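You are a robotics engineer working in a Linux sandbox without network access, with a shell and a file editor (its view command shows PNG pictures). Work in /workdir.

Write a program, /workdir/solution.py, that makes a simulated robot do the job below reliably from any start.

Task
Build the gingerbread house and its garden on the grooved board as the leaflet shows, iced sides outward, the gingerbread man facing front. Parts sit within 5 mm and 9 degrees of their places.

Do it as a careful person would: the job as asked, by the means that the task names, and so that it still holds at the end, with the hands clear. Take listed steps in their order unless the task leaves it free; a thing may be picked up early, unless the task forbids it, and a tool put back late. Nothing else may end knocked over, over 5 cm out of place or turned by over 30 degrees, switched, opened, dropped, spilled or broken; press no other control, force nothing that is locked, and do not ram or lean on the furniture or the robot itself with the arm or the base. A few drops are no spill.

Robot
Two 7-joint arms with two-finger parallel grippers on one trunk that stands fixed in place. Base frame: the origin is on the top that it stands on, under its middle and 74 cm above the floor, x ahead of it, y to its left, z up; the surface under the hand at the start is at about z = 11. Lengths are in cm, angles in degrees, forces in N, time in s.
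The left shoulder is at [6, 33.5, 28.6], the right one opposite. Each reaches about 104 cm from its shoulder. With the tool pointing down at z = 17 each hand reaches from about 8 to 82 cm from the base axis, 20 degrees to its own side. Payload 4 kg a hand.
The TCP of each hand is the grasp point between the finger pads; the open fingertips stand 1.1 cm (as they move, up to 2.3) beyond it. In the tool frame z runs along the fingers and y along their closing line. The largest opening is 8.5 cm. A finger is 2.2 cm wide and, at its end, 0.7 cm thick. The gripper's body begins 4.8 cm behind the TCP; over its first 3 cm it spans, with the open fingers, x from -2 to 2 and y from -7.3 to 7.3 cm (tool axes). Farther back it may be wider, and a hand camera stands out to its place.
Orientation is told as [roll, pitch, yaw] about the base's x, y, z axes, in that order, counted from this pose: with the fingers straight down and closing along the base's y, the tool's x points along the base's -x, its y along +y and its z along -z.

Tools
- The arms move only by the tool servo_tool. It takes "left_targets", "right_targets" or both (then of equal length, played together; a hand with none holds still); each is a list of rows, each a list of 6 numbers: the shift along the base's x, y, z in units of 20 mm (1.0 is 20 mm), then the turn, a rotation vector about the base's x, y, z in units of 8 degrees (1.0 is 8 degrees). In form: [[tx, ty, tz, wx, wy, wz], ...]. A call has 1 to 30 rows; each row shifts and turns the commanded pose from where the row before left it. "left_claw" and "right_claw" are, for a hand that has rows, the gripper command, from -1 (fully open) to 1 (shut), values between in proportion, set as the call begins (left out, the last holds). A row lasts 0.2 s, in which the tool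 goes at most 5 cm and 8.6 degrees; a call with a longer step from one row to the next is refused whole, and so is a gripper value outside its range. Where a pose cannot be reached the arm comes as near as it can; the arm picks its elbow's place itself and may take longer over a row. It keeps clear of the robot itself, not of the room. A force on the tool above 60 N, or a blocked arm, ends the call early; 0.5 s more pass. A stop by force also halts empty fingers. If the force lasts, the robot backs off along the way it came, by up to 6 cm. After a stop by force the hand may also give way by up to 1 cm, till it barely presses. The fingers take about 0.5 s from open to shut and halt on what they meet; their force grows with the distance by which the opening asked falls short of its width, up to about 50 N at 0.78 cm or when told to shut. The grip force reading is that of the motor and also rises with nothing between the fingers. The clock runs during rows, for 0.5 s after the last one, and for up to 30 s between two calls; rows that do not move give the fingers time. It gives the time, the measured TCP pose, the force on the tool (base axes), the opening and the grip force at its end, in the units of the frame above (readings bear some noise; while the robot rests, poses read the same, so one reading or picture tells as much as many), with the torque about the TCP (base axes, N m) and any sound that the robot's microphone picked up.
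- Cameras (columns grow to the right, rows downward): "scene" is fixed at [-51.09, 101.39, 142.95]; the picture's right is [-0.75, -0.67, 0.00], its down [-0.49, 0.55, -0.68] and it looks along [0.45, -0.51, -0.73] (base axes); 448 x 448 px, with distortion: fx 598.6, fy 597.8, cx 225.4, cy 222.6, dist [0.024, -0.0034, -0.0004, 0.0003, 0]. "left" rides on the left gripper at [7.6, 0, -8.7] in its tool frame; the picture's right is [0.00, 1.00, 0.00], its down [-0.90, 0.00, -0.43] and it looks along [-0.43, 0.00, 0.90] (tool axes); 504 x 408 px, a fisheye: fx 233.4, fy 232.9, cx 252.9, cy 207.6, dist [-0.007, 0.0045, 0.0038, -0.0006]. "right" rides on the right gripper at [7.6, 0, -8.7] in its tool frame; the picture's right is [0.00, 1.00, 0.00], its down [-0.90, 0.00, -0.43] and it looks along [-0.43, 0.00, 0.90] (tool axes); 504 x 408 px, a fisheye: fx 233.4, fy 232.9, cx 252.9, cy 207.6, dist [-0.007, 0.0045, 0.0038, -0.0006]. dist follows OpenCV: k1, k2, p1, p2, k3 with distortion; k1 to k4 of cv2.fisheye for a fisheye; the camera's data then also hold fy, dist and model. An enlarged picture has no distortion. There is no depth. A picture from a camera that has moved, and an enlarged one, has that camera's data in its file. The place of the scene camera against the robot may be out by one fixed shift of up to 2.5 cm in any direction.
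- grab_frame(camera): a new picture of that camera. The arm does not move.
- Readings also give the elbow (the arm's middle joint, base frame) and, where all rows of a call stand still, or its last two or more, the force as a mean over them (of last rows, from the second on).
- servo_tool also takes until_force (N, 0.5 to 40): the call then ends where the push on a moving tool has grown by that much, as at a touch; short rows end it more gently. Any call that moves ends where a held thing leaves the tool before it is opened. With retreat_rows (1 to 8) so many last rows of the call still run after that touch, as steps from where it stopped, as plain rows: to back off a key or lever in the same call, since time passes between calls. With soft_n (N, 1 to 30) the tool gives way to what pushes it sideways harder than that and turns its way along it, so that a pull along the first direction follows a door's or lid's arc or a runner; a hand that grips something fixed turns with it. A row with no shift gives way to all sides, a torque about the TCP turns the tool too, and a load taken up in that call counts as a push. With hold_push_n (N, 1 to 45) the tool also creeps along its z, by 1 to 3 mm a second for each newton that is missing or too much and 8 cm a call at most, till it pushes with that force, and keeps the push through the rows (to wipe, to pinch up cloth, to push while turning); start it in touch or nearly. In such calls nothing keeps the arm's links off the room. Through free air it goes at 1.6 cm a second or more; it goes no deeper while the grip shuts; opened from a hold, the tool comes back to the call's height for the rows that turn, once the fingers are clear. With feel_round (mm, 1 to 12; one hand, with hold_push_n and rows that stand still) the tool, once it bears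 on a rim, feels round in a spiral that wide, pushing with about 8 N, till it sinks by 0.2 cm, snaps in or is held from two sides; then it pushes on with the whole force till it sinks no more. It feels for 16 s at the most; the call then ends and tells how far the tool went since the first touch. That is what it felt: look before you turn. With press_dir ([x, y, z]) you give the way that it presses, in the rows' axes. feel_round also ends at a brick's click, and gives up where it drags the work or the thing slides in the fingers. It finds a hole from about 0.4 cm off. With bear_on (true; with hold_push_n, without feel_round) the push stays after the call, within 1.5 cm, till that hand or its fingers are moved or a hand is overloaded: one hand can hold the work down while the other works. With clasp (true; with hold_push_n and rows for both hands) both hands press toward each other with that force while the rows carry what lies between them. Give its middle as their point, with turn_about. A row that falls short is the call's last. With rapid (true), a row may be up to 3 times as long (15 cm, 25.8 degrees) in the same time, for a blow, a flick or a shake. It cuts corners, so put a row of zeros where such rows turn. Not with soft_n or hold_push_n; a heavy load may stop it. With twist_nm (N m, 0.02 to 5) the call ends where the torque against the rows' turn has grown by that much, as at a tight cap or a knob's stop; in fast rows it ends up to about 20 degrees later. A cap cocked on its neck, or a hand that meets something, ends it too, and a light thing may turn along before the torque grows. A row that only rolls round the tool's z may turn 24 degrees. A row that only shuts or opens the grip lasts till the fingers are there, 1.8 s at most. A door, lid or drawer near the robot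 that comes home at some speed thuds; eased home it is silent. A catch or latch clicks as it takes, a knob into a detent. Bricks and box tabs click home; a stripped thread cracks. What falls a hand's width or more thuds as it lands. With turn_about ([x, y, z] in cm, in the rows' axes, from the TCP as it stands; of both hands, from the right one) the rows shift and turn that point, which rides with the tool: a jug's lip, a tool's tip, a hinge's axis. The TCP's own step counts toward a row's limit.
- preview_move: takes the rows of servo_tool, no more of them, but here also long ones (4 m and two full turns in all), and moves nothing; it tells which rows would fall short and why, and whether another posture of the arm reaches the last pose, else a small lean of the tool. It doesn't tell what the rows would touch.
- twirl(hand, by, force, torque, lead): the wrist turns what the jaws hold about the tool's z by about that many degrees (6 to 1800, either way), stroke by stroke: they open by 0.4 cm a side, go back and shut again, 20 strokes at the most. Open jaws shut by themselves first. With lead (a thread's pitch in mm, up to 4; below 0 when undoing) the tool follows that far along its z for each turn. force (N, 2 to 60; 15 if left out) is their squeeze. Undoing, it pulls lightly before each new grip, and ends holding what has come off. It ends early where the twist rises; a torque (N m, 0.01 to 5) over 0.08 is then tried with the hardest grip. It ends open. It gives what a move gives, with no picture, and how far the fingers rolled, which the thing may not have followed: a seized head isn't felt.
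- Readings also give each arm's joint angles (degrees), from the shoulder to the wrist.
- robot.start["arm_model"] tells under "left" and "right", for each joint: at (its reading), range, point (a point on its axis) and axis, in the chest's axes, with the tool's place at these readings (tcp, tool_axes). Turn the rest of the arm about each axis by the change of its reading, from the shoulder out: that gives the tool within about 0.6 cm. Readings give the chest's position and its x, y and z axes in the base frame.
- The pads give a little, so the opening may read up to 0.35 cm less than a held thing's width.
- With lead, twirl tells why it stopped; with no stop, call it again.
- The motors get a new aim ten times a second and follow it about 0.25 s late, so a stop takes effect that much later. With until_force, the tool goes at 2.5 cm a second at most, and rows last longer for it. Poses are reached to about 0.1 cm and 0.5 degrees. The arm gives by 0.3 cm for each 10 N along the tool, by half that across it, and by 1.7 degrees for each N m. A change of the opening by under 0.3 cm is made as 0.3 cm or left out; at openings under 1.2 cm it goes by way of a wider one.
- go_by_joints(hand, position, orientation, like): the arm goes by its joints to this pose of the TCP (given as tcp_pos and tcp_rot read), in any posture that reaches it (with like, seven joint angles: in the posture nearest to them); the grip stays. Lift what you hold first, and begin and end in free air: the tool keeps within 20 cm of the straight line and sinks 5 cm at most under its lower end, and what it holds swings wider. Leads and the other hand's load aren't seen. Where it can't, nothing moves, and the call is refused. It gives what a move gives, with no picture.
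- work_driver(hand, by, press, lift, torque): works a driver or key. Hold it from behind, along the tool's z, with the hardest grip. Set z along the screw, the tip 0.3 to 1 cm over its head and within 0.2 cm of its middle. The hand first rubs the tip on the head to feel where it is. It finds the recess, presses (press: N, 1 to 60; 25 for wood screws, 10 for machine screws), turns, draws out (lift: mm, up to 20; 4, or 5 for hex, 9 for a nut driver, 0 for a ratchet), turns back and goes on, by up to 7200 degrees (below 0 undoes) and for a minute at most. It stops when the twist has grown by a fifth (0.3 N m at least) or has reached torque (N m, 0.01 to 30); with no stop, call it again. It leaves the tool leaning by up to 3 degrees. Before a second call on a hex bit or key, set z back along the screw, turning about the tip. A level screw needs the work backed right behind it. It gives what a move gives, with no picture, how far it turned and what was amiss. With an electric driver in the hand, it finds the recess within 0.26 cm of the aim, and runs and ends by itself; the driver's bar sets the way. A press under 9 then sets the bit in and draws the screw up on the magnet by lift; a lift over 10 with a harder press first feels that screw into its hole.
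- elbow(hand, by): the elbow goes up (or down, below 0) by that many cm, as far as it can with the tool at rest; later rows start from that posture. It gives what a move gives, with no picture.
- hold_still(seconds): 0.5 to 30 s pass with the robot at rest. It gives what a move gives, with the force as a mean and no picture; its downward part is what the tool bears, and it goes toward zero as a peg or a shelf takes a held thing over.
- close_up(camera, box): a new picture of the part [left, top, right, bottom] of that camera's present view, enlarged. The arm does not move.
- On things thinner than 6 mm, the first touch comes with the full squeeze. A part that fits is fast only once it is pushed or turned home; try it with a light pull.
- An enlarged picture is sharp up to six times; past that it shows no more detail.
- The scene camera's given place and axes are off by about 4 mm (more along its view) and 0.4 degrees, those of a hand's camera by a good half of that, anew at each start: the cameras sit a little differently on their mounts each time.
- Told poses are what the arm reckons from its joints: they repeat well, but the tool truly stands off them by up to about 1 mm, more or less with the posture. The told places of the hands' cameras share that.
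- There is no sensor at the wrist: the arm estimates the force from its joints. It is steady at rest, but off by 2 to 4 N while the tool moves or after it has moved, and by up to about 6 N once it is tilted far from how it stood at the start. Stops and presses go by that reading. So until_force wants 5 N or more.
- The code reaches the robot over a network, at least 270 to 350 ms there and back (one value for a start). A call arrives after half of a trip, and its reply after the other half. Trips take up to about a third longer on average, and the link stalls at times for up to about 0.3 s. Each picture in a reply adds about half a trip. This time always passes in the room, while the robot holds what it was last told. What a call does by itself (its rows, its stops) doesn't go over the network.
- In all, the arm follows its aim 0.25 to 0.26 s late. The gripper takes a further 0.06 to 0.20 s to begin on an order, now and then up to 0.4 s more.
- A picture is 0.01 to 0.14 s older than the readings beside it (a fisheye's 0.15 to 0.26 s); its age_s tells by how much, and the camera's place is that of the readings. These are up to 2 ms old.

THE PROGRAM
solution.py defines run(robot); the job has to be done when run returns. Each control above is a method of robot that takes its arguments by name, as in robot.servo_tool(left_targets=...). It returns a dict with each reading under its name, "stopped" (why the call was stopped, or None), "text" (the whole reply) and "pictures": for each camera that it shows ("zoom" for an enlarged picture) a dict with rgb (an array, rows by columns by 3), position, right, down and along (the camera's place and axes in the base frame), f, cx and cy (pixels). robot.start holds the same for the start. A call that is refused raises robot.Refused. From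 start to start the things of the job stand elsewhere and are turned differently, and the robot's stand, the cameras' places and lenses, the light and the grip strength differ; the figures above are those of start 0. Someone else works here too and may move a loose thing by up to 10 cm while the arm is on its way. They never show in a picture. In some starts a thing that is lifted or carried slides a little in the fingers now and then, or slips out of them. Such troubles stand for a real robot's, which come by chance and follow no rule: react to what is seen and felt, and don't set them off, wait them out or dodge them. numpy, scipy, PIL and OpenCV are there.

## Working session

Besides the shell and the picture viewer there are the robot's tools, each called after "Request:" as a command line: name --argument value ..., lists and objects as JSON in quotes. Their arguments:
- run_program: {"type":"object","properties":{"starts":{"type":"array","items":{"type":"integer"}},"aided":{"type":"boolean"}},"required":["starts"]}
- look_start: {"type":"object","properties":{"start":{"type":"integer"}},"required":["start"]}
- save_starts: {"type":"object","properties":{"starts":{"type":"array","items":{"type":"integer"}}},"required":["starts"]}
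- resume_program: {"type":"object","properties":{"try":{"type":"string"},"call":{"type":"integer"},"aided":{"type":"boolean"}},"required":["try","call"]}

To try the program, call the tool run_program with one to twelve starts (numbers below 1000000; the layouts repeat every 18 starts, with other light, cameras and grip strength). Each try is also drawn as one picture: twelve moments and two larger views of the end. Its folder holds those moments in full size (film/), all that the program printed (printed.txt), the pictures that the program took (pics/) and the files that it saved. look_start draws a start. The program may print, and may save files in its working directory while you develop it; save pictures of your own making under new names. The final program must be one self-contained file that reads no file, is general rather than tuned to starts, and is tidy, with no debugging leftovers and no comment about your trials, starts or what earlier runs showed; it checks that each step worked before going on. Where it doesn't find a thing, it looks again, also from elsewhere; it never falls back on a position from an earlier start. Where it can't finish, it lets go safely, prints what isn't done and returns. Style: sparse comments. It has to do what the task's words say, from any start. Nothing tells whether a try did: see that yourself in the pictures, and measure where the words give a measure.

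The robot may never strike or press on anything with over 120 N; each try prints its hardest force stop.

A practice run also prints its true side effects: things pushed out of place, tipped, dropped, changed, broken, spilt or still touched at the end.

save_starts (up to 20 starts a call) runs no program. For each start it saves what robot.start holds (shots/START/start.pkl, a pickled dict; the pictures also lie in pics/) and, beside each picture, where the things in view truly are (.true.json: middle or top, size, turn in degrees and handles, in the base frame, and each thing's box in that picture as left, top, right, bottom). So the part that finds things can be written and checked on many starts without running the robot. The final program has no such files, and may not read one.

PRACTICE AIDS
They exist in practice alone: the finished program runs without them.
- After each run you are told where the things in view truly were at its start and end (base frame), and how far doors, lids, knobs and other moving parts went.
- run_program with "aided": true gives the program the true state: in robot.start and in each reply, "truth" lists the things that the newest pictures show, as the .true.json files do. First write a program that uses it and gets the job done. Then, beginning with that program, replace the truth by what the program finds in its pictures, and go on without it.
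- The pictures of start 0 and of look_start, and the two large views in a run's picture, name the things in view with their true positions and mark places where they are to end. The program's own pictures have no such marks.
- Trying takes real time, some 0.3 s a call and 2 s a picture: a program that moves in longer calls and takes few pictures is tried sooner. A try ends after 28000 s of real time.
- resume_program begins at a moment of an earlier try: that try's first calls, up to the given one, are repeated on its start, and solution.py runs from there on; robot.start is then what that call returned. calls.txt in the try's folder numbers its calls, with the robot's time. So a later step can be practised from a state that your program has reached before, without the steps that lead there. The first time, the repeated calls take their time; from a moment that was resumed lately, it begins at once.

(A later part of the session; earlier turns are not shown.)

```bash
cd /workdir; cat src/m3_arm.py src/m4_scene.py
```

```text
# ---------------------------------------------------------------- arms

DOWN = turn("y", 180)
BALL_RADII = np.array([5.0, 7.5, 7.5, 6.0] + [6.0] * 8)


def hand_at(position, yaw, lean=0.0):
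    """A tool pose with the fingers down, then leaned so that its camera looks farther out."""
    return shift(*position) @ turn("z", yaw) @ turn("y", -lean) @ DOWN


def paced(keys, pace=1.0):
    """Poses a row apart along the keys, easing in and out."""
    steps = [stride(a, b) for a, b in zip(keys, keys[1:])]
    lengths = [max(np.linalg.norm(s[:3]) / 4.6, np.degrees(np.linalg.norm(s[3:])) / 8.0, 1e-6) for s in steps]
    marks = np.r_[0.0, np.cumsum(lengths)] / pace
    shares = np.ones(int(np.ceil(marks[-1] + 0.999)))
    shares[[0, -1]] = 0.5
    places = np.interp(np.cumsum(shares) / shares.sum() * marks[-1], marks, np.arange(len(keys)))
    starts = np.minimum(places.astype(int), len(keys) - 2)
    return [blend(keys[i], keys[i + 1], place - i) for i, place in zip(starts, places)]


class Arm:
    """The kinematics of one arm, with joint angles in degrees."""

    def __init__(self, hand, start):
        model = start["arm_model"][hand]
        chest = frame(np.transpose(start["chest axes"]), start["chest position"])
        self.side, self.at, self.limits = SIDE[hand], np.array(model["at"]), np.array(model["range"])
        self.points = carry(chest, model["point"])
        self.axes = unit(np.array(model["axis"]) @ chest[:3, :3].T)
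        self.tool = chest @ frame(Rotation.from_matrix(np.transpose(model["tool_axes"])).as_matrix(), model["tcp"])
        self.shoulder = self.points[1]
        self.links = np.linalg.norm(np.diff([*self.points[1::2], self.tool[:3, 3]], axis=0), axis=1)

    def forward(self, joints):
        motion, points, axes = np.eye(4), np.empty((7, 3)), np.empty((7, 3))
        for i, angle in enumerate(np.radians(joints - self.at)):
            points[i], axes[i] = carry(motion, self.points[i]), motion[:3, :3] @ self.axes[i]
            rotation = rodrigues(self.axes[i] * angle)
            motion = motion @ frame(rotation, self.points[i] - rotation @ self.points[i])
        return motion @ self.tool, points, axes

    def posture(self, tool):
        """Roughly the joint angles that reach the pose with the elbow at its highest."""
        upper, fore, hand = self.links
        x, y, z = tool[:3, 3] - hand * tool[:3, 2] - self.shoulder
        bend = np.arccos(np.clip((x * x + y * y + z * z - upper ** 2 - fore ** 2) / (2 * upper * fore), -1, 1))
        swing = np.arctan2(y, x)
        pitch = np.arctan2(np.hypot(x, y), z) - np.arctan2(fore * np.sin(bend), upper + fore * np.cos(bend))
        wrist = (rodrigues([0, 0, swing]) @ rodrigues([0, pitch + bend, 0])).T @ tool[:3, :3] * [-1, -1, 1]
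        roll, flex = np.arctan2(wrist[1, 2], wrist[0, 2]), np.arccos(np.clip(wrist[2, 2], -1, 1))
        twist = np.arctan2(wrist[2, 1], -wrist[2, 0])
        return np.degrees([-self.side * swing, pitch, 0.0, bend, self.side * roll, flex, self.side * twist])

    def slack(self, joints):
        """Degrees to the nearest joint limit, stretched elbow or straight wrist."""
        limits = np.minimum(joints - self.limits[:, 0], self.limits[:, 1] - joints).min()
        return min(limits, joints[3] - 15.0, abs(joints[5]) - 8.0)

    def toward(self, joints, goal):
        """The least change of the joints that reaches the goal, as the servo makes it."""
        for _ in range(2):
            tool, points, axes = self.forward(joints)
            jacobian = np.vstack([np.cross(axes, tool[:3, 3] - points).T, axes.T])
            joints = joints + np.degrees(np.linalg.lstsq(jacobian, stride(tool, goal), rcond=None)[0])
        return joints

    def follow(self, joints, poses):
        """The postures along the poses, or None if the arm can't get through them."""
        trail = [joints]
        for goal in poses:
            trail.append(self.toward(trail[-1], goal))
            if self.slack(trail[-1]) < min(3.0, self.slack(joints)) or np.abs(trail[-1] - trail[-2]).max() > 35.0:
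                return None
        return trail

    def sweep(self, joints, goal):
        """Poses from a posture to the goal that go round the arm's own base and unwind the wrist."""
        start, end = self.forward(joints)[0], self.toward(self.posture(goal), goal)
        poses = []
        for fraction in np.linspace(0.0, 1.0, 13)[1:-1]:
            poses.append(self.forward(joints + fraction * (end - joints))[0])
            poses[-1][2, 3] = start[2, 3] + fraction * (goal[2, 3] - start[2, 3])
        return poses + [goal]

    def links_in_view(self, joints):
        points = self.forward(joints)[1]
        along = unit(points[3] - points[1])
        across = unit(np.cross(along, [1.0, 0.0, 0.01]))
        upper_arm = frame(np.c_[across, np.cross(along, across), along], points[1])
        return [(COLUMN, shift(*self.points[0, :2])), (UPPER_ARM, upper_arm)]

    def balls(self, joints):
        """Centres of the balls that cover the hand, the forearm and the upper arm."""
        tool, points, _ = self.forward(joints)
        hand = carry(tool, [(0, 0, -1), (0, 0, -8), (4, 0, -14), (0, 0, -23)])
        return np.r_[hand, np.linspace(points[5], points[3], 4), np.linspace(points[3], points[1], 5)[1:]]


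class Rig:
    """The robot, moved by poses. aims holds the poses that the hands were last told."""

    def __init__(self, robot):
        self.robot = robot
        self.arms = {hand: Arm(hand, robot.start) for hand in HANDS}
        self.lenses = {hand: View(robot.start["pictures"][hand]) for hand in HANDS}
        self.mounts = dict.fromkeys(HANDS, MOUNT)
        self.read(robot.start)
        self.aims = dict(self.tools)

    def read(self, reply):
        self.stopped = reply["stopped"]
        self.joints, self.opening, self.squeeze, self.force = (
            {hand: np.array(reply[f"{hand}_{key}"]) for hand in HANDS}
            for key in ("joint angles", "opening", "gripper_force", "wrist_force"))
        self.tools = {
            hand: frame(Rotation.from_euler("xyz", reply[f"{hand}_tcp_rot"], degrees=True).as_matrix(),
                        reply[f"{hand}_tcp_pos"]) @ DOWN for hand in HANDS}

    def call(self, control, **arguments):
        try:
            self.read(getattr(self.robot, control)(**arguments))
        except self.robot.Refused as refusal:
            raise Trouble(f"a move was refused: {refusal}") from refusal

    def at(self, hand, goal):
        step = stride(self.tools[hand], goal)
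        return np.linalg.norm(step[:3]) < 0.5 and np.degrees(np.linalg.norm(step[3:])) < 2.0

    def move(self, paths, openings=None, rest=0, **options):
        """Plays the hands' poses together, a row each, and then rests for so many rows."""
        openings = openings or {}
        count = max(map(len, paths.values()), default=0) + rest
        rows = {}
        for hand in {*paths, *openings}:
            poses = [self.aims[hand], *paths.get(hand, [])]
            poses += poses[-1:] * (count + 1 - len(poses))
            rows[hand] = np.array([stride(a, b) for a, b in zip(poses, poses[1:])]) / np.repeat([2, np.radians(8)], 3)
        options.update({f"{hand}_claw": float(1 - 2 * min(gap, WIDEST) / WIDEST) for hand, gap in openings.items()})
        for chunk in np.array_split(np.arange(count), -(-count // 30)):
            self.call("servo_tool", **{f"{hand}_targets": rows[hand][chunk].round(5).tolist() for hand in rows},
                      **options)
            options = {key: value for key, value in options.items() if not key.endswith("claw")}
            if self.stopped:
                self.aims.update({hand: self.tools[hand] for hand in rows})
                return
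        for hand, path in paths.items():
            if path:
                self.aims[hand] = blend(path[-1], self.tools[hand], 0.2 if self.at(hand, path[-1]) else 1.0)

    def jump(self, hand, tool):
        """Goes to the pose by the joints, which also brings the elbow back to the top."""
        angles = Rotation.from_matrix((tool @ DOWN)[:3, :3]).as_euler("xyz", degrees=True)
        self.call("go_by_joints", hand=hand, position=tool[:3, 3].tolist(), orientation=angles.tolist(),
                  like=self.arms[hand].posture(tool).tolist())
        self.aims[hand] = self.tools[hand]

    def look(self, hand, points=None):
        """A picture of the hand's camera, enlarged to the points if they are given."""
        if points is None:
            picture = self.robot.grab_frame(camera=hand)["pictures"][hand]
        else:
            lens = self.lenses[hand]
            lens.pose = self.tools[hand] @ self.mounts[hand]
            pixels = lens.project(points)
            half = np.clip(np.ptp(pixels, axis=0).max() / 2 + 12, 42, 170)
            middle = np.clip((pixels.min(0) + pixels.max(0)) / 2, half, lens.size - half)
            window = np.r_[middle - half, middle + half].astype(int).tolist()
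            picture = self.robot.close_up(camera=hand, box=window)["pictures"]["zoom"]
        view = View(picture, self.mounts[hand])
        self.tools[hand] = view.tool
        view.own = self.body(hand)
        return view.hide([])

    def body(self, camera):
        """The solids of the robot that can come into that hand's pictures."""
        hands = [(gripper(round(float(self.opening[hand]), 1), hand != camera), self.tools[hand]) for hand in HANDS]
        return hands + [link for hand in HANDS for link in self.arms[hand].links_in_view(self.joints[hand])]


# ---------------------------------------------------------------- scene

ON_BOTH_RACKS = [("wall", 3.2, -5.0), ("lower tree", -4.6, -10.0), ("upper tree", 4.6, -10.0), ("fence", 4.0, -15.0)]
ON_RACK = {"left": [("doorway gable", 0.0, 0.0), ("door", -6.8, -5.0)] + ON_BOTH_RACKS,
           "right": [("plain gable", 0.0, 0.0), ("man", -6.2, -5.0)] + ON_BOTH_RACKS}
LOOSE = {"roof": 2, "chimney": 1, "post": 2}
LEAST_CONTRAST = {"roof": 0.14, "chimney": 0.2, "post": 0.14}
LEAST_SHARE = {"roof": 0.7, "chimney": 0.65, "post": 0.3}
STANDING = [1.0, 1.0, 0.03, 0.1, 0.1, 4.0]


class Part:
    """home is the table, a hand's name for the rack on that side, or the board; place is set once it is built in."""

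    def __init__(self, kind, pose, home="table"):
        self.kind, self.shape, self.pose, self.home = kind, SHAPES[kind], pose, home
        self.place = None


class Scene:
    """What stands where on the table."""

    def __init__(self, arms):
        self.robot = [(MAST, np.eye(4))] + [(COLUMN, shift(*arm.points[0, :2])) for arm in arms.values()]
        self.board, self.leaflet, self.racks, self.parts = None, None, {}, []

    def part_solids(self, *without):
        return [(part.shape, part.pose) for part in self.parts if part not in without]

    def solids(self, *without):
        middle = shift(*self.table().reshape(2, 2).mean(1))
        fixed = [(BOARD, self.board), (LEAFLET, self.leaflet), (SURROUNDINGS, middle)]
        return self.robot + fixed + [(RACK, pose) for pose in self.racks.values()] + self.part_solids(*without)

    def table(self):
        x, y = np.mean([pose[:2, 3] for pose in self.racks.values()], axis=0)
        return np.array([x - 49.0, x + 31.0, y - 61.7, y + 61.7])

    def waiting(self, kind):
        return [part for part in self.parts if part.kind == kind and part.place is None]

    def missing(self, kind):
        return LOOSE.get(kind, 0) - sum(part.kind == kind for part in self.parts)

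    def find_fixtures(self, views):
        """Finds the board and the racks roughly; tells whether they were all seen."""
        (contrast, board), = search(BOARD, views, (10, 55, -30, 35), np.arange(-116.0, -63.0, 2.0))
        self.board = level(fit(BOARD, board, views, STANDING, [0.8, 0.5, 0.3]).pose)
        contrasts = [contrast]
        for hand in HANDS:
            x, y = self.board[:2, 3] + [10.0, SIDE[hand] * 30.0]
            (contrast, self.racks[hand]), = search(
                TOPS["rack"], views, (x - 12, x + 12, y - 10, y + 10), np.arange(-96.0, -83.0, 3.0))
            contrasts.append(contrast)
        return min(contrasts) > 0.1

    def measure_fixtures(self, views):
        self.parts = [Part(kind, self.racks[hand] @ shift(-SIDE[hand] * outward, back, 0.4), hand)
                      for hand in HANDS for kind, outward, back in ON_RACK[hand]]
        for hand in HANDS:
            self.measure_rack(hand, views, STANDING, [1.0, 0.6, 0.4, 0.3])
        x0, x1, y0, y1 = self.table()
        for view in views:
            view.hide([(BOARD, self.board), *((RACK, pose) for pose in self.racks.values()), *self.part_solids()])
        region = (x1 - 30, x1 - 12, (y0 + y1) / 2 - 12, (y0 + y1) / 2 + 12)
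        (_, self.leaflet), = search(TOPS["leaflet"], views, region, np.arange(-105.0, -74.0, 1.0))

    def measure_rack(self, hand, views, doubt, reaches):
        seen = fit(RACK, self.racks[hand], [view.hide(self.part_solids()) for view in views], doubt, reaches)
        if seen.found > 30 and seen.share > 0.5:
            change = level(seen.pose) @ inverse(self.racks[hand])
            self.racks[hand] = level(seen.pose)
            for part in self.parts:
                if part.home == hand:
                    part.pose = change @ part.pose

    def find_loose(self, kind, views, region, count):
        """Adds up to so many parts of that kind that stand in the region."""
        top, shape = TOPS[kind], TOPS[kind] if kind == "chimney" else SHAPES[kind]
        alike = [solid for solid in self.solids() if kind != "post" or solid[0] not in (BOARD, RACK, MAST)]
        for view in views:
            view.hide(alike, 1)
        yaws = np.arange(0.0, 180.0, {"roof": 6.0, "chimney": 15.0, "post": 180.0}[kind])
        found = []
        for contrast, pose in search(top, views, region, yaws, count + 3):
            if contrast > LEAST_CONTRAST[kind] and len(found) < count:
                seen = fit(shape, pose, views, STANDING, [0.7, 0.4, 0.25])
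                if seen.found >= 12 and seen.share > LEAST_SHARE[kind]:
                    found.append(Part(kind, level(seen.pose)))
        self.parts += found
        return found

    def find_on_board(self, part, views):
        """The fit of a part that has been let go on the board, where its foot is hidden."""
        floor = TOP + 0.2 - part.pose[2, 3] if part.pose[2, 3] < TOP else -1.0
        return fit(part.shape, part.pose, views, [0.3, 0.3, 0.3, 3.0, 3.0, 3.0], [0.8, 0.5, 0.3, 0.15],
                   shift(*part.shape.middle), floor=floor)

    def find_again(self, part, view, near):
        """Measures a part's pose anew from above it or from near by; tells whether it was seen."""
        if part.home == "table":
            self.parts.remove(part)
            found = self.find_loose(part.kind, [view], np.repeat(part.pose[:2, 3], 2) + [-12, 12, -12, 12], 1)
            if found:
                self.parts.remove(found[0])
                part.pose = min((found[0].pose @ turn("z", yaw) for yaw in (0, 180)),
                                key=lambda pose: part.shape.miss(pose, part.pose))
            self.parts.append(part)
            return bool(found)
        if part.home in HANDS and not near:
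            self.measure_rack(part.home, [view], [0.3, 0.3, 0.03, 0.1, 0.1, 1.0], [0.5, 0.3, 0.2])
            return True
        view.hide(self.part_solids(part))
        seen = self.find_on_board(part, [view]) if part.home == "board" else fit(
            part.shape, part.pose, [view], [0.15, 0.2, 0.03, 0.3, 0.1, 0.4], [0.45, 0.3, 0.15], floor=1.4)
        report("sighted", part, view, seen)
        if seen.share > 0.4:
            part.pose = seen.pose
        return seen.share > 0.2 or seen.expected < 15
```

```bash
cd /workdir; cat src/m5_plan.py
```

```text
# ---------------------------------------------------------------- planning

Grasp = namedtuple("Grasp", "pose width ask wide play cost")
Place = namedtuple("Place", "poses hovers probes lowering")
Route = namedtuple("Route", "poses over trail")
Plan = namedtuple("Plan", "hand part grasp place target")

FACE_GRIPS = {
    "wall": [(0.0, 6.4, 0.0), (0.0, 7.0, 0.4), (1.0, 7.0, 1.0), (1.8, 7.0, 1.8), (3.0, 6.4, 4.0)],
    "plain gable": [(0.0, 10.7, 0.0)],
    "doorway gable": [(0.0, 10.7, 0.0)],
    "door": [(0.0, 4.0, 0.0), (0.0, 4.5, 0.3), (0.4, 4.6, 0.8)],
    "lower tree": [(0.0, 6.6, 0.0), (0.0, 7.1, 0.3)],
    "upper tree": [(0.0, 8.15, 0.0)],
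    "fence": [(0.0, 3.1, 0.0), (0.0, 3.5, 0.3), (1.44, 3.4, 1.0), (2.6, 3.4, 2.0)],
}


@cache
def grasps(kind):
    """Ways to hold a part: the tool's pose in the part's frame, the openings, and how the part can shift."""
    found = []

    def add(x, z, beyond, yaws, leans, width, pinch, tilts, cost=0.0):
        play = np.array([0.4, 0.08, 0.4, tilts[0], 4.0, tilts[1]])
        for yaw, lean in itertools.product(yaws, {sign * lean for lean in leans for sign in (-1, 1)}):
            pose = hand_at((x, 0.0, z), yaw, lean) @ shift(z=beyond + drawn_back(width) - TIP)
            found.append(Grasp(pose, width, width - pinch, min(width + 1.3, WIDEST), play, cost + (lean / 22) ** 2))

    for offset, z, cost in FACE_GRIPS.get(kind, []):
        for x in {-offset, offset}:
            add(x, z, 1.35, (0, 180), (0, 8, 15, 22, 30, 45, 60), THICK, 0.08, (0.15, 0.15), cost)
    if kind == "fence":
        add(0.0, 2.9, 0.7, (90, 270), (0, 15, 30, 45), 7.2, 0.1, (0.5, 1.0), 6.0)
    elif kind == "man":
        add(0.0, 6.1, 0.6, (90, 270), (0, 15, 30), 2.0, 0.1, (1.5, 0.5))
    elif kind == "post":
        add(0.0, 5.1, 0.85, range(0, 360, 30), (0, 15, 30, 45), 1.68, 0.13, (3.0, 3.0))
    elif kind == "chimney":
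        add(0.0, 3.9, 1.1, (0, 180), (0, 15, 30, 45), 2.8, 0.09, (1.5, 0.5))
        add(0.0, 3.9, 1.1, (90, 270), (0, 15, 30, 45), 4.0, 0.09, (1.5, 0.5), 0.5)
    elif kind == "roof":
        for yaw, (lean, beyond) in itertools.product(range(0, 360, 15), ((0, 0.58), (12, 0.45), (20, 0.33), (27, 0.24))):
            add(0.0, 1.55, beyond, [yaw], [lean], 2.12, 0.16, (2.0, 3.0), abs(np.cos(np.radians(yaw))))
    return found


def groove(u, v, yaws, ahead=0.0):
    """A place that a part is lowered into from a hover. Offsets from it are in the board's axes.

    The first probe ends in free air and the others just past a rim that could stop the part.
    """
    rim = TOP - SEAT
    return Place([shift(u, v, SEAT) @ turn("z", yaw) for yaw in yaws], [(0.0, -ahead, rim + 0.65)],
                 [(0.0, -ahead, rim + 0.25), (0.0, -ahead, rim - 0.4)], [(0.0, -ahead, 0.1)])


def wall_groove(side):
    """A wall goes in clear of the back gable and then slides up to it."""
    place = groove(side * 5.15, 4.5, [side * 90], 0.35)
    return place._replace(lowering=place.lowering + [(0.0, 0.1, 0.1)])


def front_groove():
    """The front gable comes down ahead of the walls, so that it does not land on them."""
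    place = groove(0.0, -1.14, [0])
    return place._replace(hovers=groove(0.0, 0.0, [], 0.35).hovers + place.hovers)


def crossing(side):
    poses = [shift(side * 10.6, -4.8, SEAT + 1.3) @ turn("z", yaw) for yaw in (-90, 90)]
    return Place(poses, [(0.0, 0.0, 7.0)], [(0.0, 0.0, z) for z in (3.9, 3.15, 2.4)], [(0.0, 0.0, 0.15)])


def slope(side):
    pose = shift(side * 3.49, 4.5, SEAT + 9.62) @ turn("y", side * 39.85)
    up, out = -side * pose[:3, 0], pose[:3, 2]
    return Place([pose, pose @ turn("z", 180)], [0.5 * up + 1.2 * out], [], [0.45 * up + 0.05 * out, 0.05 * up])


PLACES = {
    "plain gable": [groove(0.0, 10.14, [180])],
    "wall": [wall_groove(-1), wall_groove(1)],
    "doorway gable": [front_groove()],
    "door": [groove(-2.2, -3.39, [-90, 90])],
    "roof": [slope(-1), slope(1)],
    "chimney": [Place([shift(0.0, 7.5, SEAT + 12.0) @ turn("z", yaw) for yaw in (0, 180)],
                      [(0.0, 0.0, 1.05)], [], [(0.0, 0.0, 0.1)])],
    "lower tree": [groove(side * 10.6, -4.8, [0, 180]) for side in (-1, 1)],
    "upper tree": [crossing(-1), crossing(1)],
    "man": [groove(4.2, -6.0, [0])],
    "fence": [groove(side * 8.5, -10.8, [0, 180]) for side in (-1, 1)],
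    "post": [groove(side * 2.7, -10.8, range(0, 360, 30)) for side in (-1, 1)],
}


def backed(tool):
    return tool @ shift(z=-4.5)


def raised(tool):
    return shift(z=2.5) @ tool


def let_go(grasp):
    return round(min(grasp.width + 0.9, WIDEST), 1)


def hand_with(opening, part=None, held=None):
    """The solids of a hand and of the part that it holds, in the tool frame."""
    return [(gripper(opening), np.eye(4))] + ([(part.shape, held)] if part else [])


def room(keys, bodies, solids, enough=0.1):
    """The least clearance of the bodies on their way through the keys; less than enough ends the check."""
    least = 2.0
    for tool, (shape, pose) in itertools.product(keys[:1] + (paced(keys, 0.3) if keys[1:] else []), bodies):
        least = min(least, carry(tool @ pose, shape.corners)[:, 2].min(), clearance(shape, tool @ pose, solids))
        if least < enough:
            break
    return least


class Planner:
    """Chooses hand, grasp and place for a part, and finds clear routes for the hands."""

    def __init__(self, arms, scene):
        self.arms, self.scene = arms, scene

    def station(self):
        """Where a held part is shown to the other hand's camera."""
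        return carry(self.scene.board, (0.0, -6.5, 22.5))

    def shown(self, part, held):
        tool = hand_at((0.0, 0.0, 0.0), 180)
        return shift(*(self.station() - carry(tool @ held, part.shape.middle))) @ tool

    def lookouts(self, hand):
        """Poses from which the hand's camera overlooks its side of the table."""
        side, rack = SIDE[hand], self.scene.racks[hand][:3, 3]
        return [hand_at(rack + [-7.0, side * 2.0, 32.0], side * 90), hand_at(rack + [-7.0, 0.0, 30.0], side * 270, 12),
                hand_at((42.0, side * 19.0, 38.0), 180), hand_at((40.0, side * 40.0, 32.0), 180 + side * 30, 15),
                hand_at((28.0, side * 12.0, 32.0), side * 40, 15)]

    def rests(self, hand):
        """Where the free hand can watch from, best first, and then where it only keeps out of the way."""
        station, side, poses = self.station(), SIDE[hand], []
        best = np.degrees(np.arccos(np.clip((28.0 - station[0]) / 29.0, 0.0, 0.5)))
        for bearing, distance, height in ((best, 29, 13.5), (best, 38, 18), (40, 34, 24), (best + 20, 36, 20)):
            tool = hand_at((0.0, 0.0, 0.0), side * bearing + 180, 35 - (height - 13.5))
            eye = station + carry(turn("z", side * bearing), (distance, 0.0, height))
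            poses.append(shift(*(eye - (tool @ MOUNT)[:3, 3])) @ tool)
        for bearing, distance in ((15, 36), (45, 28), (75, 26), (110, 26)):
            place = carry(shift(*self.arms[hand].shoulder) @ turn("z", side * bearing), (distance, 0.0, 14.0))
            poses.append(hand_at(place, side * bearing + 180))
        return [tool for tool in poses
                if self.strain(hand, tool) < np.inf and room([tool], hand_with(WIDEST), self.scene.solids()) > 1.5]

    def rest_beside(self, hand, trail):
        """The best pose for the other hand while this one runs through the postures, or None."""
        other = OTHER[hand]
        return next((tool for tool in self.rests(other)
                     if self.apart({hand: trail, other: [self.arms[other].posture(tool)]})), None)

    def apart(self, trails):
        """Whether the arms keep clear of each other as they run through their postures together."""
        for step in range(max(map(len, trails.values()))):
            left, right = (self.arms[hand].balls(trails[hand][:step + 1][-1]) for hand in HANDS)
            if (np.linalg.norm(left[:, None] - right, axis=2) - BALL_RADII - BALL_RADII[:, None]).min() < 1.5:
                return False
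        return True

    def links_clear(self, hand, trail):
        """Whether the arm stays over the table and off the mast."""
        y0, y1 = self.scene.table()[2:]
        x, y, _ = np.concatenate([self.arms[hand].balls(joints)[4:-1] for joints in trail[::2]]).T
        return y0 + 5.0 < y.min() and y.max() < y1 + 10.0 and np.hypot(x, y).min() > 9.0

    def strain(self, hand, tool):
        """A cost for the posture that reaches a pose; infinite if none does."""
        arm = self.arms[hand]
        joints = arm.posture(tool)
        slack = arm.slack(joints)
        if slack < 3.0 or abs(joints[0]) > 135.0:
            return np.inf
        return max(0.0, 15.0 - slack) / 8 + max(0.0, 60.0 - joints[3]) / 15 + (abs(joints[6]) + abs(joints[4])) / 200

    def escapes(self, hand, tool, bodies, solids, ceiling):
        """Poses above the ceiling that lie in a clear straight line from the tool's."""
        rise = ceiling - min(carry(tool @ pose, shape.corners)[:, 2].min() for shape, pose in bodies)
        if rise <= 0.0:
            return [tool]
        margin = min(0.8, room([tool], bodies, solids, -np.inf) - 0.1)
        ways = [(0.0, 0.0), *[tool[:2, 2] / tool[2, 2]] * int(-0.99 < tool[2, 2] < -0.45),
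                *circle(0.6, corners=8), *circle(1.3, corners=8)]
        ends = (shift(x * rise, y * rise, rise) @ tool for x, y in ways)
        return list(itertools.islice((end for end in ends if self.strain(hand, end) < np.inf
                                      and room([tool, end], bodies, solids, margin) >= margin), 3))

    def route(self, hand, joints, lead, goals, bodies, without=None):
        """A way through the lead poses, over the top of things and down through the goals, or None.

        Route.over counts the poses before the way down. The part given as without isn't in the way.
        """
        arm, solids = self.arms[hand], self.scene.solids(without)
        lead = [arm.forward(joints)[0], *lead]
        opening, closing = (paced(keys, 0.35) if keys[1:] else [] for keys in (lead, goals))
        tops = [carry(part.pose, part.shape.corners)[:, 2].max() for part in self.scene.parts if part.place]
        for ceiling in (max([13.0, *tops]) + 2.0, 22.0, 29.0):
            firsts, lasts = (self.escapes(hand, tool, bodies, solids, ceiling) for tool in (lead[-1], goals[0]))
            for first in firsts * bool(lasts):
                rise = arm.follow(joints, opening + paced([lead[-1], first]))
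                for last in lasts * bool(rise):
                    sweep = arm.sweep(rise[-1], last)
                    poses = opening + paced([lead[-1], first, *sweep])
                    descent = paced([last, goals[0]], 0.8) * (last is not goals[0]) + closing
                    trail = arm.follow(joints, poses + descent)
                    if trail and self.links_clear(hand, trail) and all(
                            room([tool], bodies, solids) > 0.7 for tool in paced([first, *sweep])):
                        return Route(poses + descent, len(poses), trail)
        return None

    def hover(self, plan, offset, held):
        """The tool's pose that holds the part at an offset from its place."""
        return shift(*self.scene.board[:3, :3] @ offset) @ plan.target @ inverse(held)

    def way_down(self, plan, held):
        keys = [self.hover(plan, offset, held) for offset in plan.place.hovers + plan.place.lowering]
        return [raised(keys[0]), *keys]

    def vacancies(self, kind):
        return [place for place in PLACES[kind] if all(part.place is not place for part in self.scene.parts)]

    def options(self, kind):
        """Plans for a part of that kind that the arms reach, with their costs."""
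        places = self.vacancies(kind)
        for hand, grasp in itertools.product(HANDS, grasps(kind)):
            def cost(pose):
                across = SIDE[hand] * carry(inverse(self.scene.board), pose[:3, 3])[0]
                return np.clip(across / 5, 0.0, 3.0) + self.strain(hand, pose @ grasp.pose)

            picks = [(cost(part.pose), part) for part in self.scene.waiting(kind)]
            puts = [(cost(self.scene.board @ pose) + (kind != "post") * 0.3 * rank, place, self.scene.board @ pose)
                    for place in places for rank, pose in enumerate(place.poses)]
            for (first, part), (second, place, target) in itertools.product(picks, puts):
                if first + second < np.inf:
                    yield grasp.cost + first + second, Plan(hand, part, grasp, place, target)

    def pick_room(self, plan):
        tool, solids = plan.part.pose @ plan.grasp.pose, self.scene.solids(plan.part)
        return min(room([tool, backed(tool)], hand_with(plan.grasp.wide), solids),
                   room([tool, raised(tool)], hand_with(plan.grasp.width), solids))

    def put_room(self, plan):
        keys, solids = self.way_down(plan, inverse(plan.grasp.pose)), self.scene.solids(plan.part)
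        return min(room([keys[-1], backed(keys[-1])], hand_with(let_go(plan.grasp)), solids),
                   room(keys[::-1], hand_with(plan.grasp.width), solids))

    def in_sight(self, plan):
        """Whether the hand's camera has a free view of the part at its place."""
        eye = (plan.target @ plan.grasp.pose @ MOUNT)[:3, 3]
        ray = np.linspace(eye, carry(plan.target, plan.part.shape.middle), 50)[:-8]
        return all(shape.gap(carry(inverse(pose), ray)) > 0.0 for shape, pose in self.scene.part_solids(plan.part))

    def fetching(self, plan, joints, lead=()):
        """The routes to the part and on to the station, and the other hand's pose meanwhile; or None."""
        hand, part, grasp = plan[:3]
        tool, held = part.pose @ grasp.pose, inverse(grasp.pose)
        there = self.route(hand, joints, lead, [backed(tool), tool], hand_with(grasp.wide), part)
        back = there and self.route(hand, there.trail[-1], [raised(tool)], [self.shown(part, held)],
                                    hand_with(grasp.width, part, held), part)
        rest = self.rest_beside(hand, there.trail[there.over:] + back.trail) if back else None
        return None if rest is None else (there, back, rest)

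    def bringing(self, plan, joints, held):
        """The route from the station to the place and the other hand's pose meanwhile; or None."""
        hand, part, grasp = plan[:3]
        keys = self.way_down(plan, held)
        route = self.route(hand, joints, [], keys[:2], hand_with(grasp.width, part, held), part)
        onward = route and self.arms[hand].follow(route.trail[-1], paced([*keys[1:], backed(keys[-1])]))
        rest = self.rest_beside(hand, route.trail + onward) if onward else None
        return None if rest is None else (route, rest)

    def plan(self, kind, joints):
        """The easiest plan with room to spare, else with less; None if there is none."""
        options, known = sorted(self.options(kind), key=lambda option: option[0]), {}

        def once(key, work, *arguments):
            if (work, key) not in known:
                known[work, key] = work(*arguments)
            return known[work, key]

        for margin, surcharge in ((0.5, 2.5), (0.3, 5.0), (0.12, 9.0), (0.12, np.inf)):
            for cost, plan in options:
                hand, pick, put = plan.hand, (id(plan.part), id(plan.grasp)), (id(plan.target), id(plan.grasp))
                if cost > options[0][0] + surcharge:
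                    break
                if surcharge < np.inf and not once(put, self.in_sight, plan):
                    continue
                if once(pick, self.pick_room, plan) >= margin and once(put, self.put_room, plan) >= margin:
                    fetch = once((hand, pick), self.fetching, plan, joints[hand])
                    if fetch and once((hand, put), self.bringing, plan, fetch[1].trail[-1], inverse(plan.grasp.pose)):
                        return plan, fetch
        return None
```

```bash
cd /workdir; cat src/m6_job.py; cat dev/wrap.py
```

```text
# ---------------------------------------------------------------- the job

def report(*words):
    pass


class Builder:
    """plan is that of the part in the fingers, if there is one, and held is that part's pose in the tool frame."""

    def __init__(self, robot):
        self.rig = Rig(robot)
        self.scene = Scene(self.rig.arms)
        self.planner = Planner(self.rig.arms, self.scene)
        self.errors = {}
        self.plan = self.held = self.origin = None

    # ---- moving

    def move(self, hand, keys, pace, opening=None, **options):
        rig = self.rig
        rig.move({hand: paced([rig.aims[hand], *keys], pace)}, {} if opening is None else {hand: opening}, **options)
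        self.check(hand, keys[-1])

    def check(self, hand, goal):
        if self.rig.stopped or not self.rig.at(hand, goal):
            raise Trouble(self.rig.stopped or "the hand fell short")

    def travel(self, hand, route, rest, openings=None):
        """Takes a hand along its route and the other one to its rest, together where there is room."""
        rig, other, routes = self.rig, OTHER[hand], {hand: route}
        if not rig.at(other, rest):
            routes[other] = self.planner.route(other, rig.joints[other], [], [rest], hand_with(WIDEST))
            if routes[other] is None:
                raise Trouble("no way for the free hand")
        standing = {each: [rig.joints[each]] for each in HANDS}
        trails = standing | {each: routes[each].trail for each in routes}
        for turns in ([HANDS], [[other], [hand]], [[hand], [other]]):
            stages, steps = [], dict(standing)
            for movers in turns:
                stages.append(steps | {each: trails[each] for each in movers})
                steps = {each: trail[-1:] for each, trail in stages[-1].items()}
            if all(map(self.planner.apart, stages)):
                break
        else:
            raise Trouble("the arms are in each other's way")
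        for movers in turns:
            paths = {each: routes[each].poses for each in movers if each in routes and routes[each].poses}
            if paths:
                rig.move(paths, {each: gap for each, gap in (openings or {}).items() if each in paths}, rest=1)
                self.check(hand, paths[hand][-1] if hand in paths else rig.tools[hand])

    def go(self, hand, goals, bodies, without=None, openings=None):
        route = self.planner.route(hand, self.rig.joints[hand], [], goals, bodies, without)
        rest = self.planner.rest_beside(hand, route.trail) if route else None
        if rest is None:
            raise Trouble("no clear way")
        self.travel(hand, route, rest, openings)

    def get_ready(self):
        """Brings both hands in over the table, from wherever they start."""
        rig, paths = self.rig, {}
        for hand, arm in rig.arms.items():
            joints, keys = rig.joints[hand].copy(), [rig.tools[hand]]
            x, y = keys[0][:2, 3] - arm.shoulder[:2]
            outward = SIDE[hand] * np.degrees(np.arctan2(y, x))
            if outward > 25.0:
                for index, by in [(1, -np.clip(joints[1], -10.0, 10.0))] * 4 + [(0, outward - 15.0)] * 4:
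                    joints[index] += by / 4
                    keys.append(arm.forward(joints)[0])
            paths[hand] = paced(keys + [lifted(keys[-1], 38.0)], 0.6)
        rig.move(paths)
        for hand in sorted(HANDS, key=lambda each: SIDE[each] * rig.tools[each][1, 3]):
            rig.jump(hand, hand_at((42.0, SIDE[hand] * 19.0, 38.0), 180))

    # ---- looking

    def survey(self):
        rig, scene = self.rig, self.scene
        views = {hand: [rig.look(hand)] for hand in HANDS}
        if not scene.find_fixtures([views[hand][0] for hand in HANDS]):
            raise Trouble("the board and the racks are not in view")
        for index in range(2):
            rig.move({hand: paced([rig.aims[hand], *arm.sweep(rig.joints[hand], self.planner.lookouts(hand)[index])])
                      for hand, arm in rig.arms.items()}, rest=1)
            for hand in HANDS:
                views[hand].append(rig.look(hand))
        rig.mounts, scene.board = calibrate(views, scene.board)
        for hand in HANDS:
            for view in views[hand]:
                view.pose = view.tool @ rig.mounts[hand]
        views = views["left"] + views["right"]
        scene.measure_fixtures(views)
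        for kind, count in LOOSE.items():
            scene.find_loose(kind, views, scene.table() + [1, -1, 1, -1], count)

    def look_for(self, kind):
        """Searches the table from one lookout after another for the missing parts of that kind."""
        scene, views = self.scene, []
        lookouts = zip(*([(hand, tool) for tool in self.planner.lookouts(hand)] for hand in HANDS))
        for hand, tool in itertools.chain(*lookouts):
            with suppress(Trouble):
                self.go(hand, [tool], hand_with(WIDEST), openings={hand: WIDEST})
            views += [self.rig.look(each) for each in HANDS]
            scene.find_loose(kind, views, scene.table() + [1, -1, 1, -1], scene.missing(kind))
            report("look_for", kind, scene.missing(kind))
            if not scene.missing(kind):
                return

    def register(self, hand, view):
        """Measures the error of the hand's told pose against the board."""
        view.hide(self.scene.robot + self.scene.part_solids())
        seen = fit(BOARD, self.scene.board, [view], [0.15, 0.15, 0.15, 0.25, 0.25, 0.25], [0.5, 0.3, 0.15])
        error = self.scene.board @ inverse(seen.pose) if seen.found > 40 and seen.share > 0.5 else np.eye(4)
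        self.errors[hand] = (view.tool, error)
        report("register", hand, view, seen)

    def watch(self, hand, part):
        """Both cameras' views of a part by a hand, and that hand's true pose."""
        rig, scene, other = self.rig, self.scene, OTHER[hand]
        own = rig.look(hand)
        if self.plan:
            part.pose = own.tool @ self.held
        self.register(hand, own)
        if other not in self.errors or not rig.at(other, self.errors[other][0]):
            self.register(other, rig.look(other, carry(scene.board, BOARD.corners)))
        margin = np.concatenate([1.2 * np.eye(3), -1.2 * np.eye(3)])
        side = rig.look(other, (carry(part.pose, part.shape.corners)[:, None] + margin).reshape(-1, 3))
        for each, view in ((hand, own), (other, side)):
            view.pose = self.errors[each][1] @ view.pose
            view.hide(scene.part_solids(part))
        return [own, side], self.errors[hand][1] @ own.tool

    # ---- picking

    def fetch(self, kind):
        """Picks up a part of that kind."""
        rig, scene = self.rig, self.scene
        if not scene.waiting(kind):
            self.look_for(kind)
        chosen = self.planner.plan(kind, rig.joints)
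        if chosen is None:
            raise Trouble("no way to reach it" if scene.waiting(kind) else "it is nowhere to be seen")
        plan, (there, _, rest) = chosen
        hand, part, grasp = plan[:3]
        planned = part.pose
        report("plan", plan)
        above = Route(there.poses[:there.over], there.over, there.trail[:there.over + 1])
        self.travel(hand, above, rest, {hand: 0.0, OTHER[hand]: WIDEST})
        scene.find_again(part, rig.look(hand), near=False)
        report("again", part, planned)
        if part.shape.miss(part.pose, planned) > 1.0:
            raise Trouble("it has been moved")
        self.move(hand, [backed(part.pose @ grasp.pose)], 0.8, grasp.wide, rest=1)
        before = part.pose
        if not scene.find_again(part, rig.look(hand), near=True):
            scene.parts.remove(part)
            raise Trouble("it is gone")
        report("near", part, before)
        if part.shape.miss(part.pose, planned) > 1.2:
            raise Trouble("it has been moved")
        tool = part.pose @ grasp.pose
        try:
            self.move(hand, [backed(tool), tool], 0.3)
            self.grip(hand, grasp)
        except Trouble:
            self.withdraw(hand, grasp.wide)
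            raise
        self.plan, self.held, self.origin = plan, inverse(grasp.pose), part.pose
        self.move(hand, [raised(tool)], 0.25)

    def grip(self, hand, grasp):
        """Closes the fingers just enough to hold a biscuit without crushing it."""
        rig = self.rig
        for less in (0.0, 0.02, 0.05, 0.09):
            rig.move({}, {hand: grasp.ask - less}, rest=2)
            report("grip", hand, grasp)
            if rig.stopped or rig.opening[hand] > grasp.width + 0.15:
                rig.move({hand: []}, rest=3)
                report("grip", hand, grasp)
            if rig.squeeze[hand] > 1.6:
                return
            rig.move({}, {hand: grasp.wide}, rest=1)
        raise Trouble("nothing between the fingers")

    def withdraw(self, hand, opening):
        rig = self.rig
        rig.move({}, {hand: opening}, rest=2)
        rig.move({hand: paced([rig.aims[hand], backed(rig.aims[hand])], 0.3)})

    def show(self):
        """Brings the part before the other hand's camera and measures how it lies in the fingers."""
        rig, planner = self.rig, self.planner
        hand, part, grasp = self.plan[:3]
        self.go(hand, [planner.shown(part, self.held)], hand_with(grasp.width, part, self.held), part)
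        standing = [rig.joints[hand]]
        self.travel(hand, Route([], 0, standing), planner.rest_beside(hand, standing))
        views, tool = self.watch(hand, part)
        prior, fits = tool @ inverse(grasp.pose), []
        for swing in (0, -12, 12, -25, 25):
            fits.append(fit(part.shape, tool @ turn("y", swing) @ self.held, views, grasp.play * [1, 1, 1, 1, 3, 1],
                            [0.9, 0.6, 0.35, 0.2, 0.12], grasp.pose, prior))
            if fits[-1].share > 0.7:
                break
        seen = max(fits, key=lambda each: each.found)
        report("inspect", self.plan, views, seen, prior)
        if seen.share < 0.35:
            raise Trouble("it is not seen in the fingers")
        self.held = inverse(tool) @ seen.pose

    # ---- placing

    def steer(self, offsets, pace):
        """Takes the part through offsets from its place, by the last measure of the hand's error."""
        hand = self.plan.hand
        keys = [inverse(self.errors[hand][1]) @ self.planner.hover(self.plan, offset, self.held) for offset in offsets]
        self.rig.move({hand: paced([self.rig.aims[hand], *keys], pace)})
        report("steer", self.plan, keys[-1], self.held)
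        self.check(hand, keys[-1])

    def as_held(self, sighting, floor=-1.0):
        """The part's fit in a sighting, free to have shifted in the fingers."""
        (views, tool), grasp = sighting, self.plan.grasp
        return fit(self.plan.part.shape, tool @ self.held, views, grasp.play, [0.6, 0.35, 0.2, 0.12], grasp.pose,
                   floor=floor)

    def take_aim(self):
        """Measures the hovering part against the board."""
        hand, part, grasp = self.plan[:3]
        views, tool = sighting = self.watch(hand, part)
        seen = fit(part.shape, tool @ self.held, views, np.minimum(grasp.play, [0.12, 0.08, 0.12, 0.5, 0.3, 0.5]),
                   [0.4, 0.25, 0.15, 0.1], frame(grasp.pose[:3, :3], part.shape.middle))
        loose = self.as_held(sighting)
        report("hover", self.plan, views, seen, tool @ self.held, loose)
        if max(loose.found, 0.3 * seen.expected) > 1.3 * seen.found + 8:
            raise Trouble("it has shifted in the fingers")
        self.held = inverse(tool) @ seen.pose
        return sighting

    def insert(self):
        """Lowers the part by steps, and feels and looks whether a rim has stopped it."""
        rig, (hand, part, grasp, place, _) = self.rig, self.plan
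        sighting = self.take_aim()
        for offset in place.hovers[1:]:
            self.steer([offset], 0.1)
            sighting = self.take_aim()
        self.steer(place.hovers[-1:] + place.probes[:1], 0.15)
        free, before = rig.force[hand][2], inverse(sighting[1]) @ self.as_held(sighting, 0.8).pose
        for offset in place.probes[1:]:
            self.steer([offset], 0.05)
            sighting = self.watch(hand, part)
            seen = self.as_held(sighting, 0.8)
            slide = inverse(before) @ inverse(sighting[1]) @ seen.pose
            rise = (carry(slide, part.shape.marks) - part.shape.marks)[:, 2].max()
            report("probe", self.plan, sighting[0], seen, sighting[1] @ before, rise, rig.force[hand][2] - free)
            if rise > 0.2 or rig.force[hand][2] - free > 2.5:
                raise Trouble("it does not go in")
        bodies, solids = hand_with(let_go(grasp)), self.scene.solids(part)
        for short in np.outer([0.0, 0.2, 0.4, 0.6], [0.0, 0.0, 1.0]):
            if room([self.planner.hover(self.plan, place.lowering[-1] + short, self.held)], bodies, solids) > 0.1:
                break
        self.steer(place.lowering + short, 0.08)

    def place(self):
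        rig, planner, plan = self.rig, self.planner, self.plan
        hand, part = plan[:2]
        self.show()
        way = planner.bringing(plan, rig.joints[hand], self.held)
        if way is None:
            raise Trouble("no way to its place")
        self.travel(hand, *way)
        try:
            self.insert()
        except Trouble:
            top = planner.way_down(plan, self.held)[0][2, 3]
            rig.move({hand: paced([rig.aims[hand], lifted(rig.aims[hand], top)], 0.2)})
            raise
        self.withdraw(hand, let_go(plan.grasp))
        self.plan, part.pose, part.home = None, plan.target, "board"
        self.confirm(plan)

    def confirm(self, plan):
        """Checks that the part has stayed at its place; if not, it waits there to be taken again."""
        part = plan.part
        views, _ = self.watch(plan.hand, part)
        seen = self.scene.find_on_board(part, views)
        report("released", plan, views, seen, plan.target)
        middle = shift(*part.shape.middle)
        step = stride(plan.target @ middle, seen.pose @ middle)
        if seen.share < 0.3 and seen.expected > 20:
            self.scene.parts.remove(part)
            raise Trouble("it has fallen")
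        if np.linalg.norm(step[:3]) > 0.55 or np.degrees(np.linalg.norm(step[3:])) > 8.0:
            part.pose = seen.pose
            raise Trouble("it does not sit at its place")
        part.place = plan.place

    # ---- the whole

    def recover(self):
        """Takes stock after a setback."""
        if self.plan and self.rig.squeeze[self.plan.hand] < 0.8:
            self.plan.part.pose, self.plan = self.origin, None

    def build(self):
        for kind in PLACES:
            setbacks = 0
            while self.planner.vacancies(kind):
                try:
                    if self.plan is None:
                        self.fetch(kind)
                    self.place()
                except Trouble as trouble:
                    report("trouble", trouble)
                    setbacks += 1
                    self.recover()
                    if setbacks > 8:
                        raise Trouble(f"{kind}: {trouble}") from trouble


def run(robot):
    builder = Builder(robot)
    try:
        builder.get_ready()
        builder.survey()
        builder.build()
    except Trouble as trouble:
        print("Not finished:", trouble)


# ================= development wrapper
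import pickle as _pk, time as _tm, traceback as _tb
LIMIT = 99
_log, _notes, _snaps, _B = [], [], [], [None]
class _Done(Exception): pass
class _Rec:
    def __init__(s, robot): s._r, s.start, s.Refused = robot, robot.start, robot.Refused
    def __getattr__(s, name):
        def call(**k):
            try: r = getattr(s._r, name)(**k)
            except s._r.Refused as e:
                _log.append((name, k, dict(refused=str(e)))); raise
            q = dict(r); q['pictures'] = {c: {a: b for a, b in p.items() if a != 'rgb'} for c, p in r.get('pictures', {}).items()}
            _log.append((name, k, q)); return r
        return call
def _f(v, n=2): return '(' + ' '.join(f'{x:.{n}f}' for x in np.ravel(v)) + ')'
def _d(a, b):
    d = difference(a, b); return _f(d[:3]) + _f(np.degrees(d[3:]), 1)
def _truth(shape, pose):
    for n, k, r in _log[::-1]:
        if r.get('truth'):
            c = carry(pose, shape.middle); t = min(r['truth'], key=lambda t: np.linalg.norm(c - t['centre']))
            return f" T {t['name'][:9]}{_f(_B[0].scene.board[:3,:3].T @ (t['centre'] - c), 2)} y{wrap(t['yaw']-heading(pose)):.0f} t{t['tilt']}" if np.linalg.norm(c - t['centre']) < 3 else ''
    return ''
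def _force(h): return _f(next(r for n, k, r in _log[::-1] if h + '_wrist_force' in r)[h + '_wrist_force'], 1)
def report(tag, *a):
    b = _B[0]; rig = b.rig; s = ''
    if tag == 'plan':
        p = a[0]; s = f"== {p.part.kind} {p.hand} g{_f(p.grasp.pose[:3,3],1)} z{_f(p.grasp.pose[:3,2])} at {_f(p.part.pose[:2,3],0)} to {_f((inverse(b.scene.board)@p.target)[:2,3],1)} j{_f(rig.joints[p.hand],0)}"
    elif tag in ('again', 'near'): s = _d(a[1], a[0].pose) + _truth(a[0].shape, a[0].pose)
    elif tag == 'sighted': s = f"{a[2].found}/{a[2].expected}"
    elif tag == 'grip': s = f"{rig.opening[a[0]]:.2f} {rig.squeeze[a[0]]:.1f}N F{_force(a[0])} {rig.stopped or ''}"
    elif tag == 'register': s = f"{a[0]} {a[2].found}/{a[2].expected} {_d(b.scene.board, a[2].pose)}"
    elif tag in ('inspect', 'hover', 'probe', 'released', 'verify'):
        p, views, seen, ref = a[:4]
        s = f"{seen.found}/{seen.expected} {_d(ref, seen.pose)} sd{_f(np.sqrt(np.diag(seen.covariance))[:3])}{_truth(p.part.shape, seen.pose)} g{rig.opening[p.hand]:.2f}/{rig.squeeze[p.hand]:.1f}"
        if tag == 'hover': s += f" L{a[4].found}"
        if tag == 'probe': s += f" RISE {a[4]:.2f} dF {a[5]:.1f}"
    elif tag == 'steer':
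        p, goal, held = a; s = _d(goal @ held, rig.tools[p.hand] @ held) + f" F{_force(p.hand)} {rig.stopped or ''}"
    else: s = ' '.join(map(str, a))
    if _log and _log[-1][2].get('heard'): s += f" HEARD {_log[-1][2]['heard']}"
    t = next((r['time_s'] for n, k, r in _log[::-1] if 'time_s' in r), 0)
    _notes.append(f'{len(_log)} {t:.0f}s {tag} {s}')
    if HOOK: HOOK(tag, *a)
HOOK = None
_init, _fetch, _run = Builder.__init__, Builder.fetch, run
def _init2(s, robot): _B[0] = s; _init(s, robot)
def _fetch2(s, kind):
    sc = s.scene
    if sum(p.place is not None for p in sc.parts) >= LIMIT: raise _Done()
    _snaps.append(dict(call=len(_log), board=sc.board, leaflet=sc.leaflet, racks=dict(sc.racks), mounts=s.rig.mounts, kind=kind,
        parts=[(p.kind, p.pose, p.home, None if p.place is None else [x is p.place for x in PLACES[p.kind]].index(True)) for p in sc.parts]))
    return _fetch(s, kind)
Builder.__init__, Builder.fetch = _init2, _fetch2
INJECT, _tried, _off, _insert, _hover = [], set(), [None], Builder.insert, Planner.hover
def _insert2(s):
    key = round(s.rig.robot.start['left_tcp_pos'][0], 2)
    if key in INJECT and s.plan.place.probes and id(s.plan.place) not in _tried:
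        rng = np.random.default_rng(len(_tried) + int(key * 100)); _tried.add(id(s.plan.place))
        d = np.zeros(3); d[1 if s.plan.part.kind in ('wall', 'plain gable', 'doorway gable') or rng.random() < .6 else 0] = rng.choice([-1, 1]) * rng.choice([.15, .2, .3])
        report('inject', d); _off[0] = s.plan.target[:3, :3] @ d
    try: return _insert(s)
    finally: _off[0] = None
def _hover2(s, *a): return _hover(s, *a) if _off[0] is None else shift(*_off[0]) @ _hover(s, *a)
Builder.insert, Planner.hover = _insert2, _hover2
def run(robot):
    try: _run(_Rec(robot))
    except _Done: pass
    except Exception: print(_tb.format_exc()[-700:])
    finally:
        print('placed', sum(p.place is not None for p in _B[0].scene.parts))
        if type(robot).__name__ != 'Replay':
            _pk.dump(dict(log=_log, snaps=_snaps, start={k: ({c: {a: b for a, b in p.items() if a != 'rgb'} for c, p in v.items()} if k == 'pictures' else v) for k, v in robot.start.items()}), open('log.pkl', 'wb'))
            open('notes.txt', 'w').write('\n'.join(_notes) + '\n')
```

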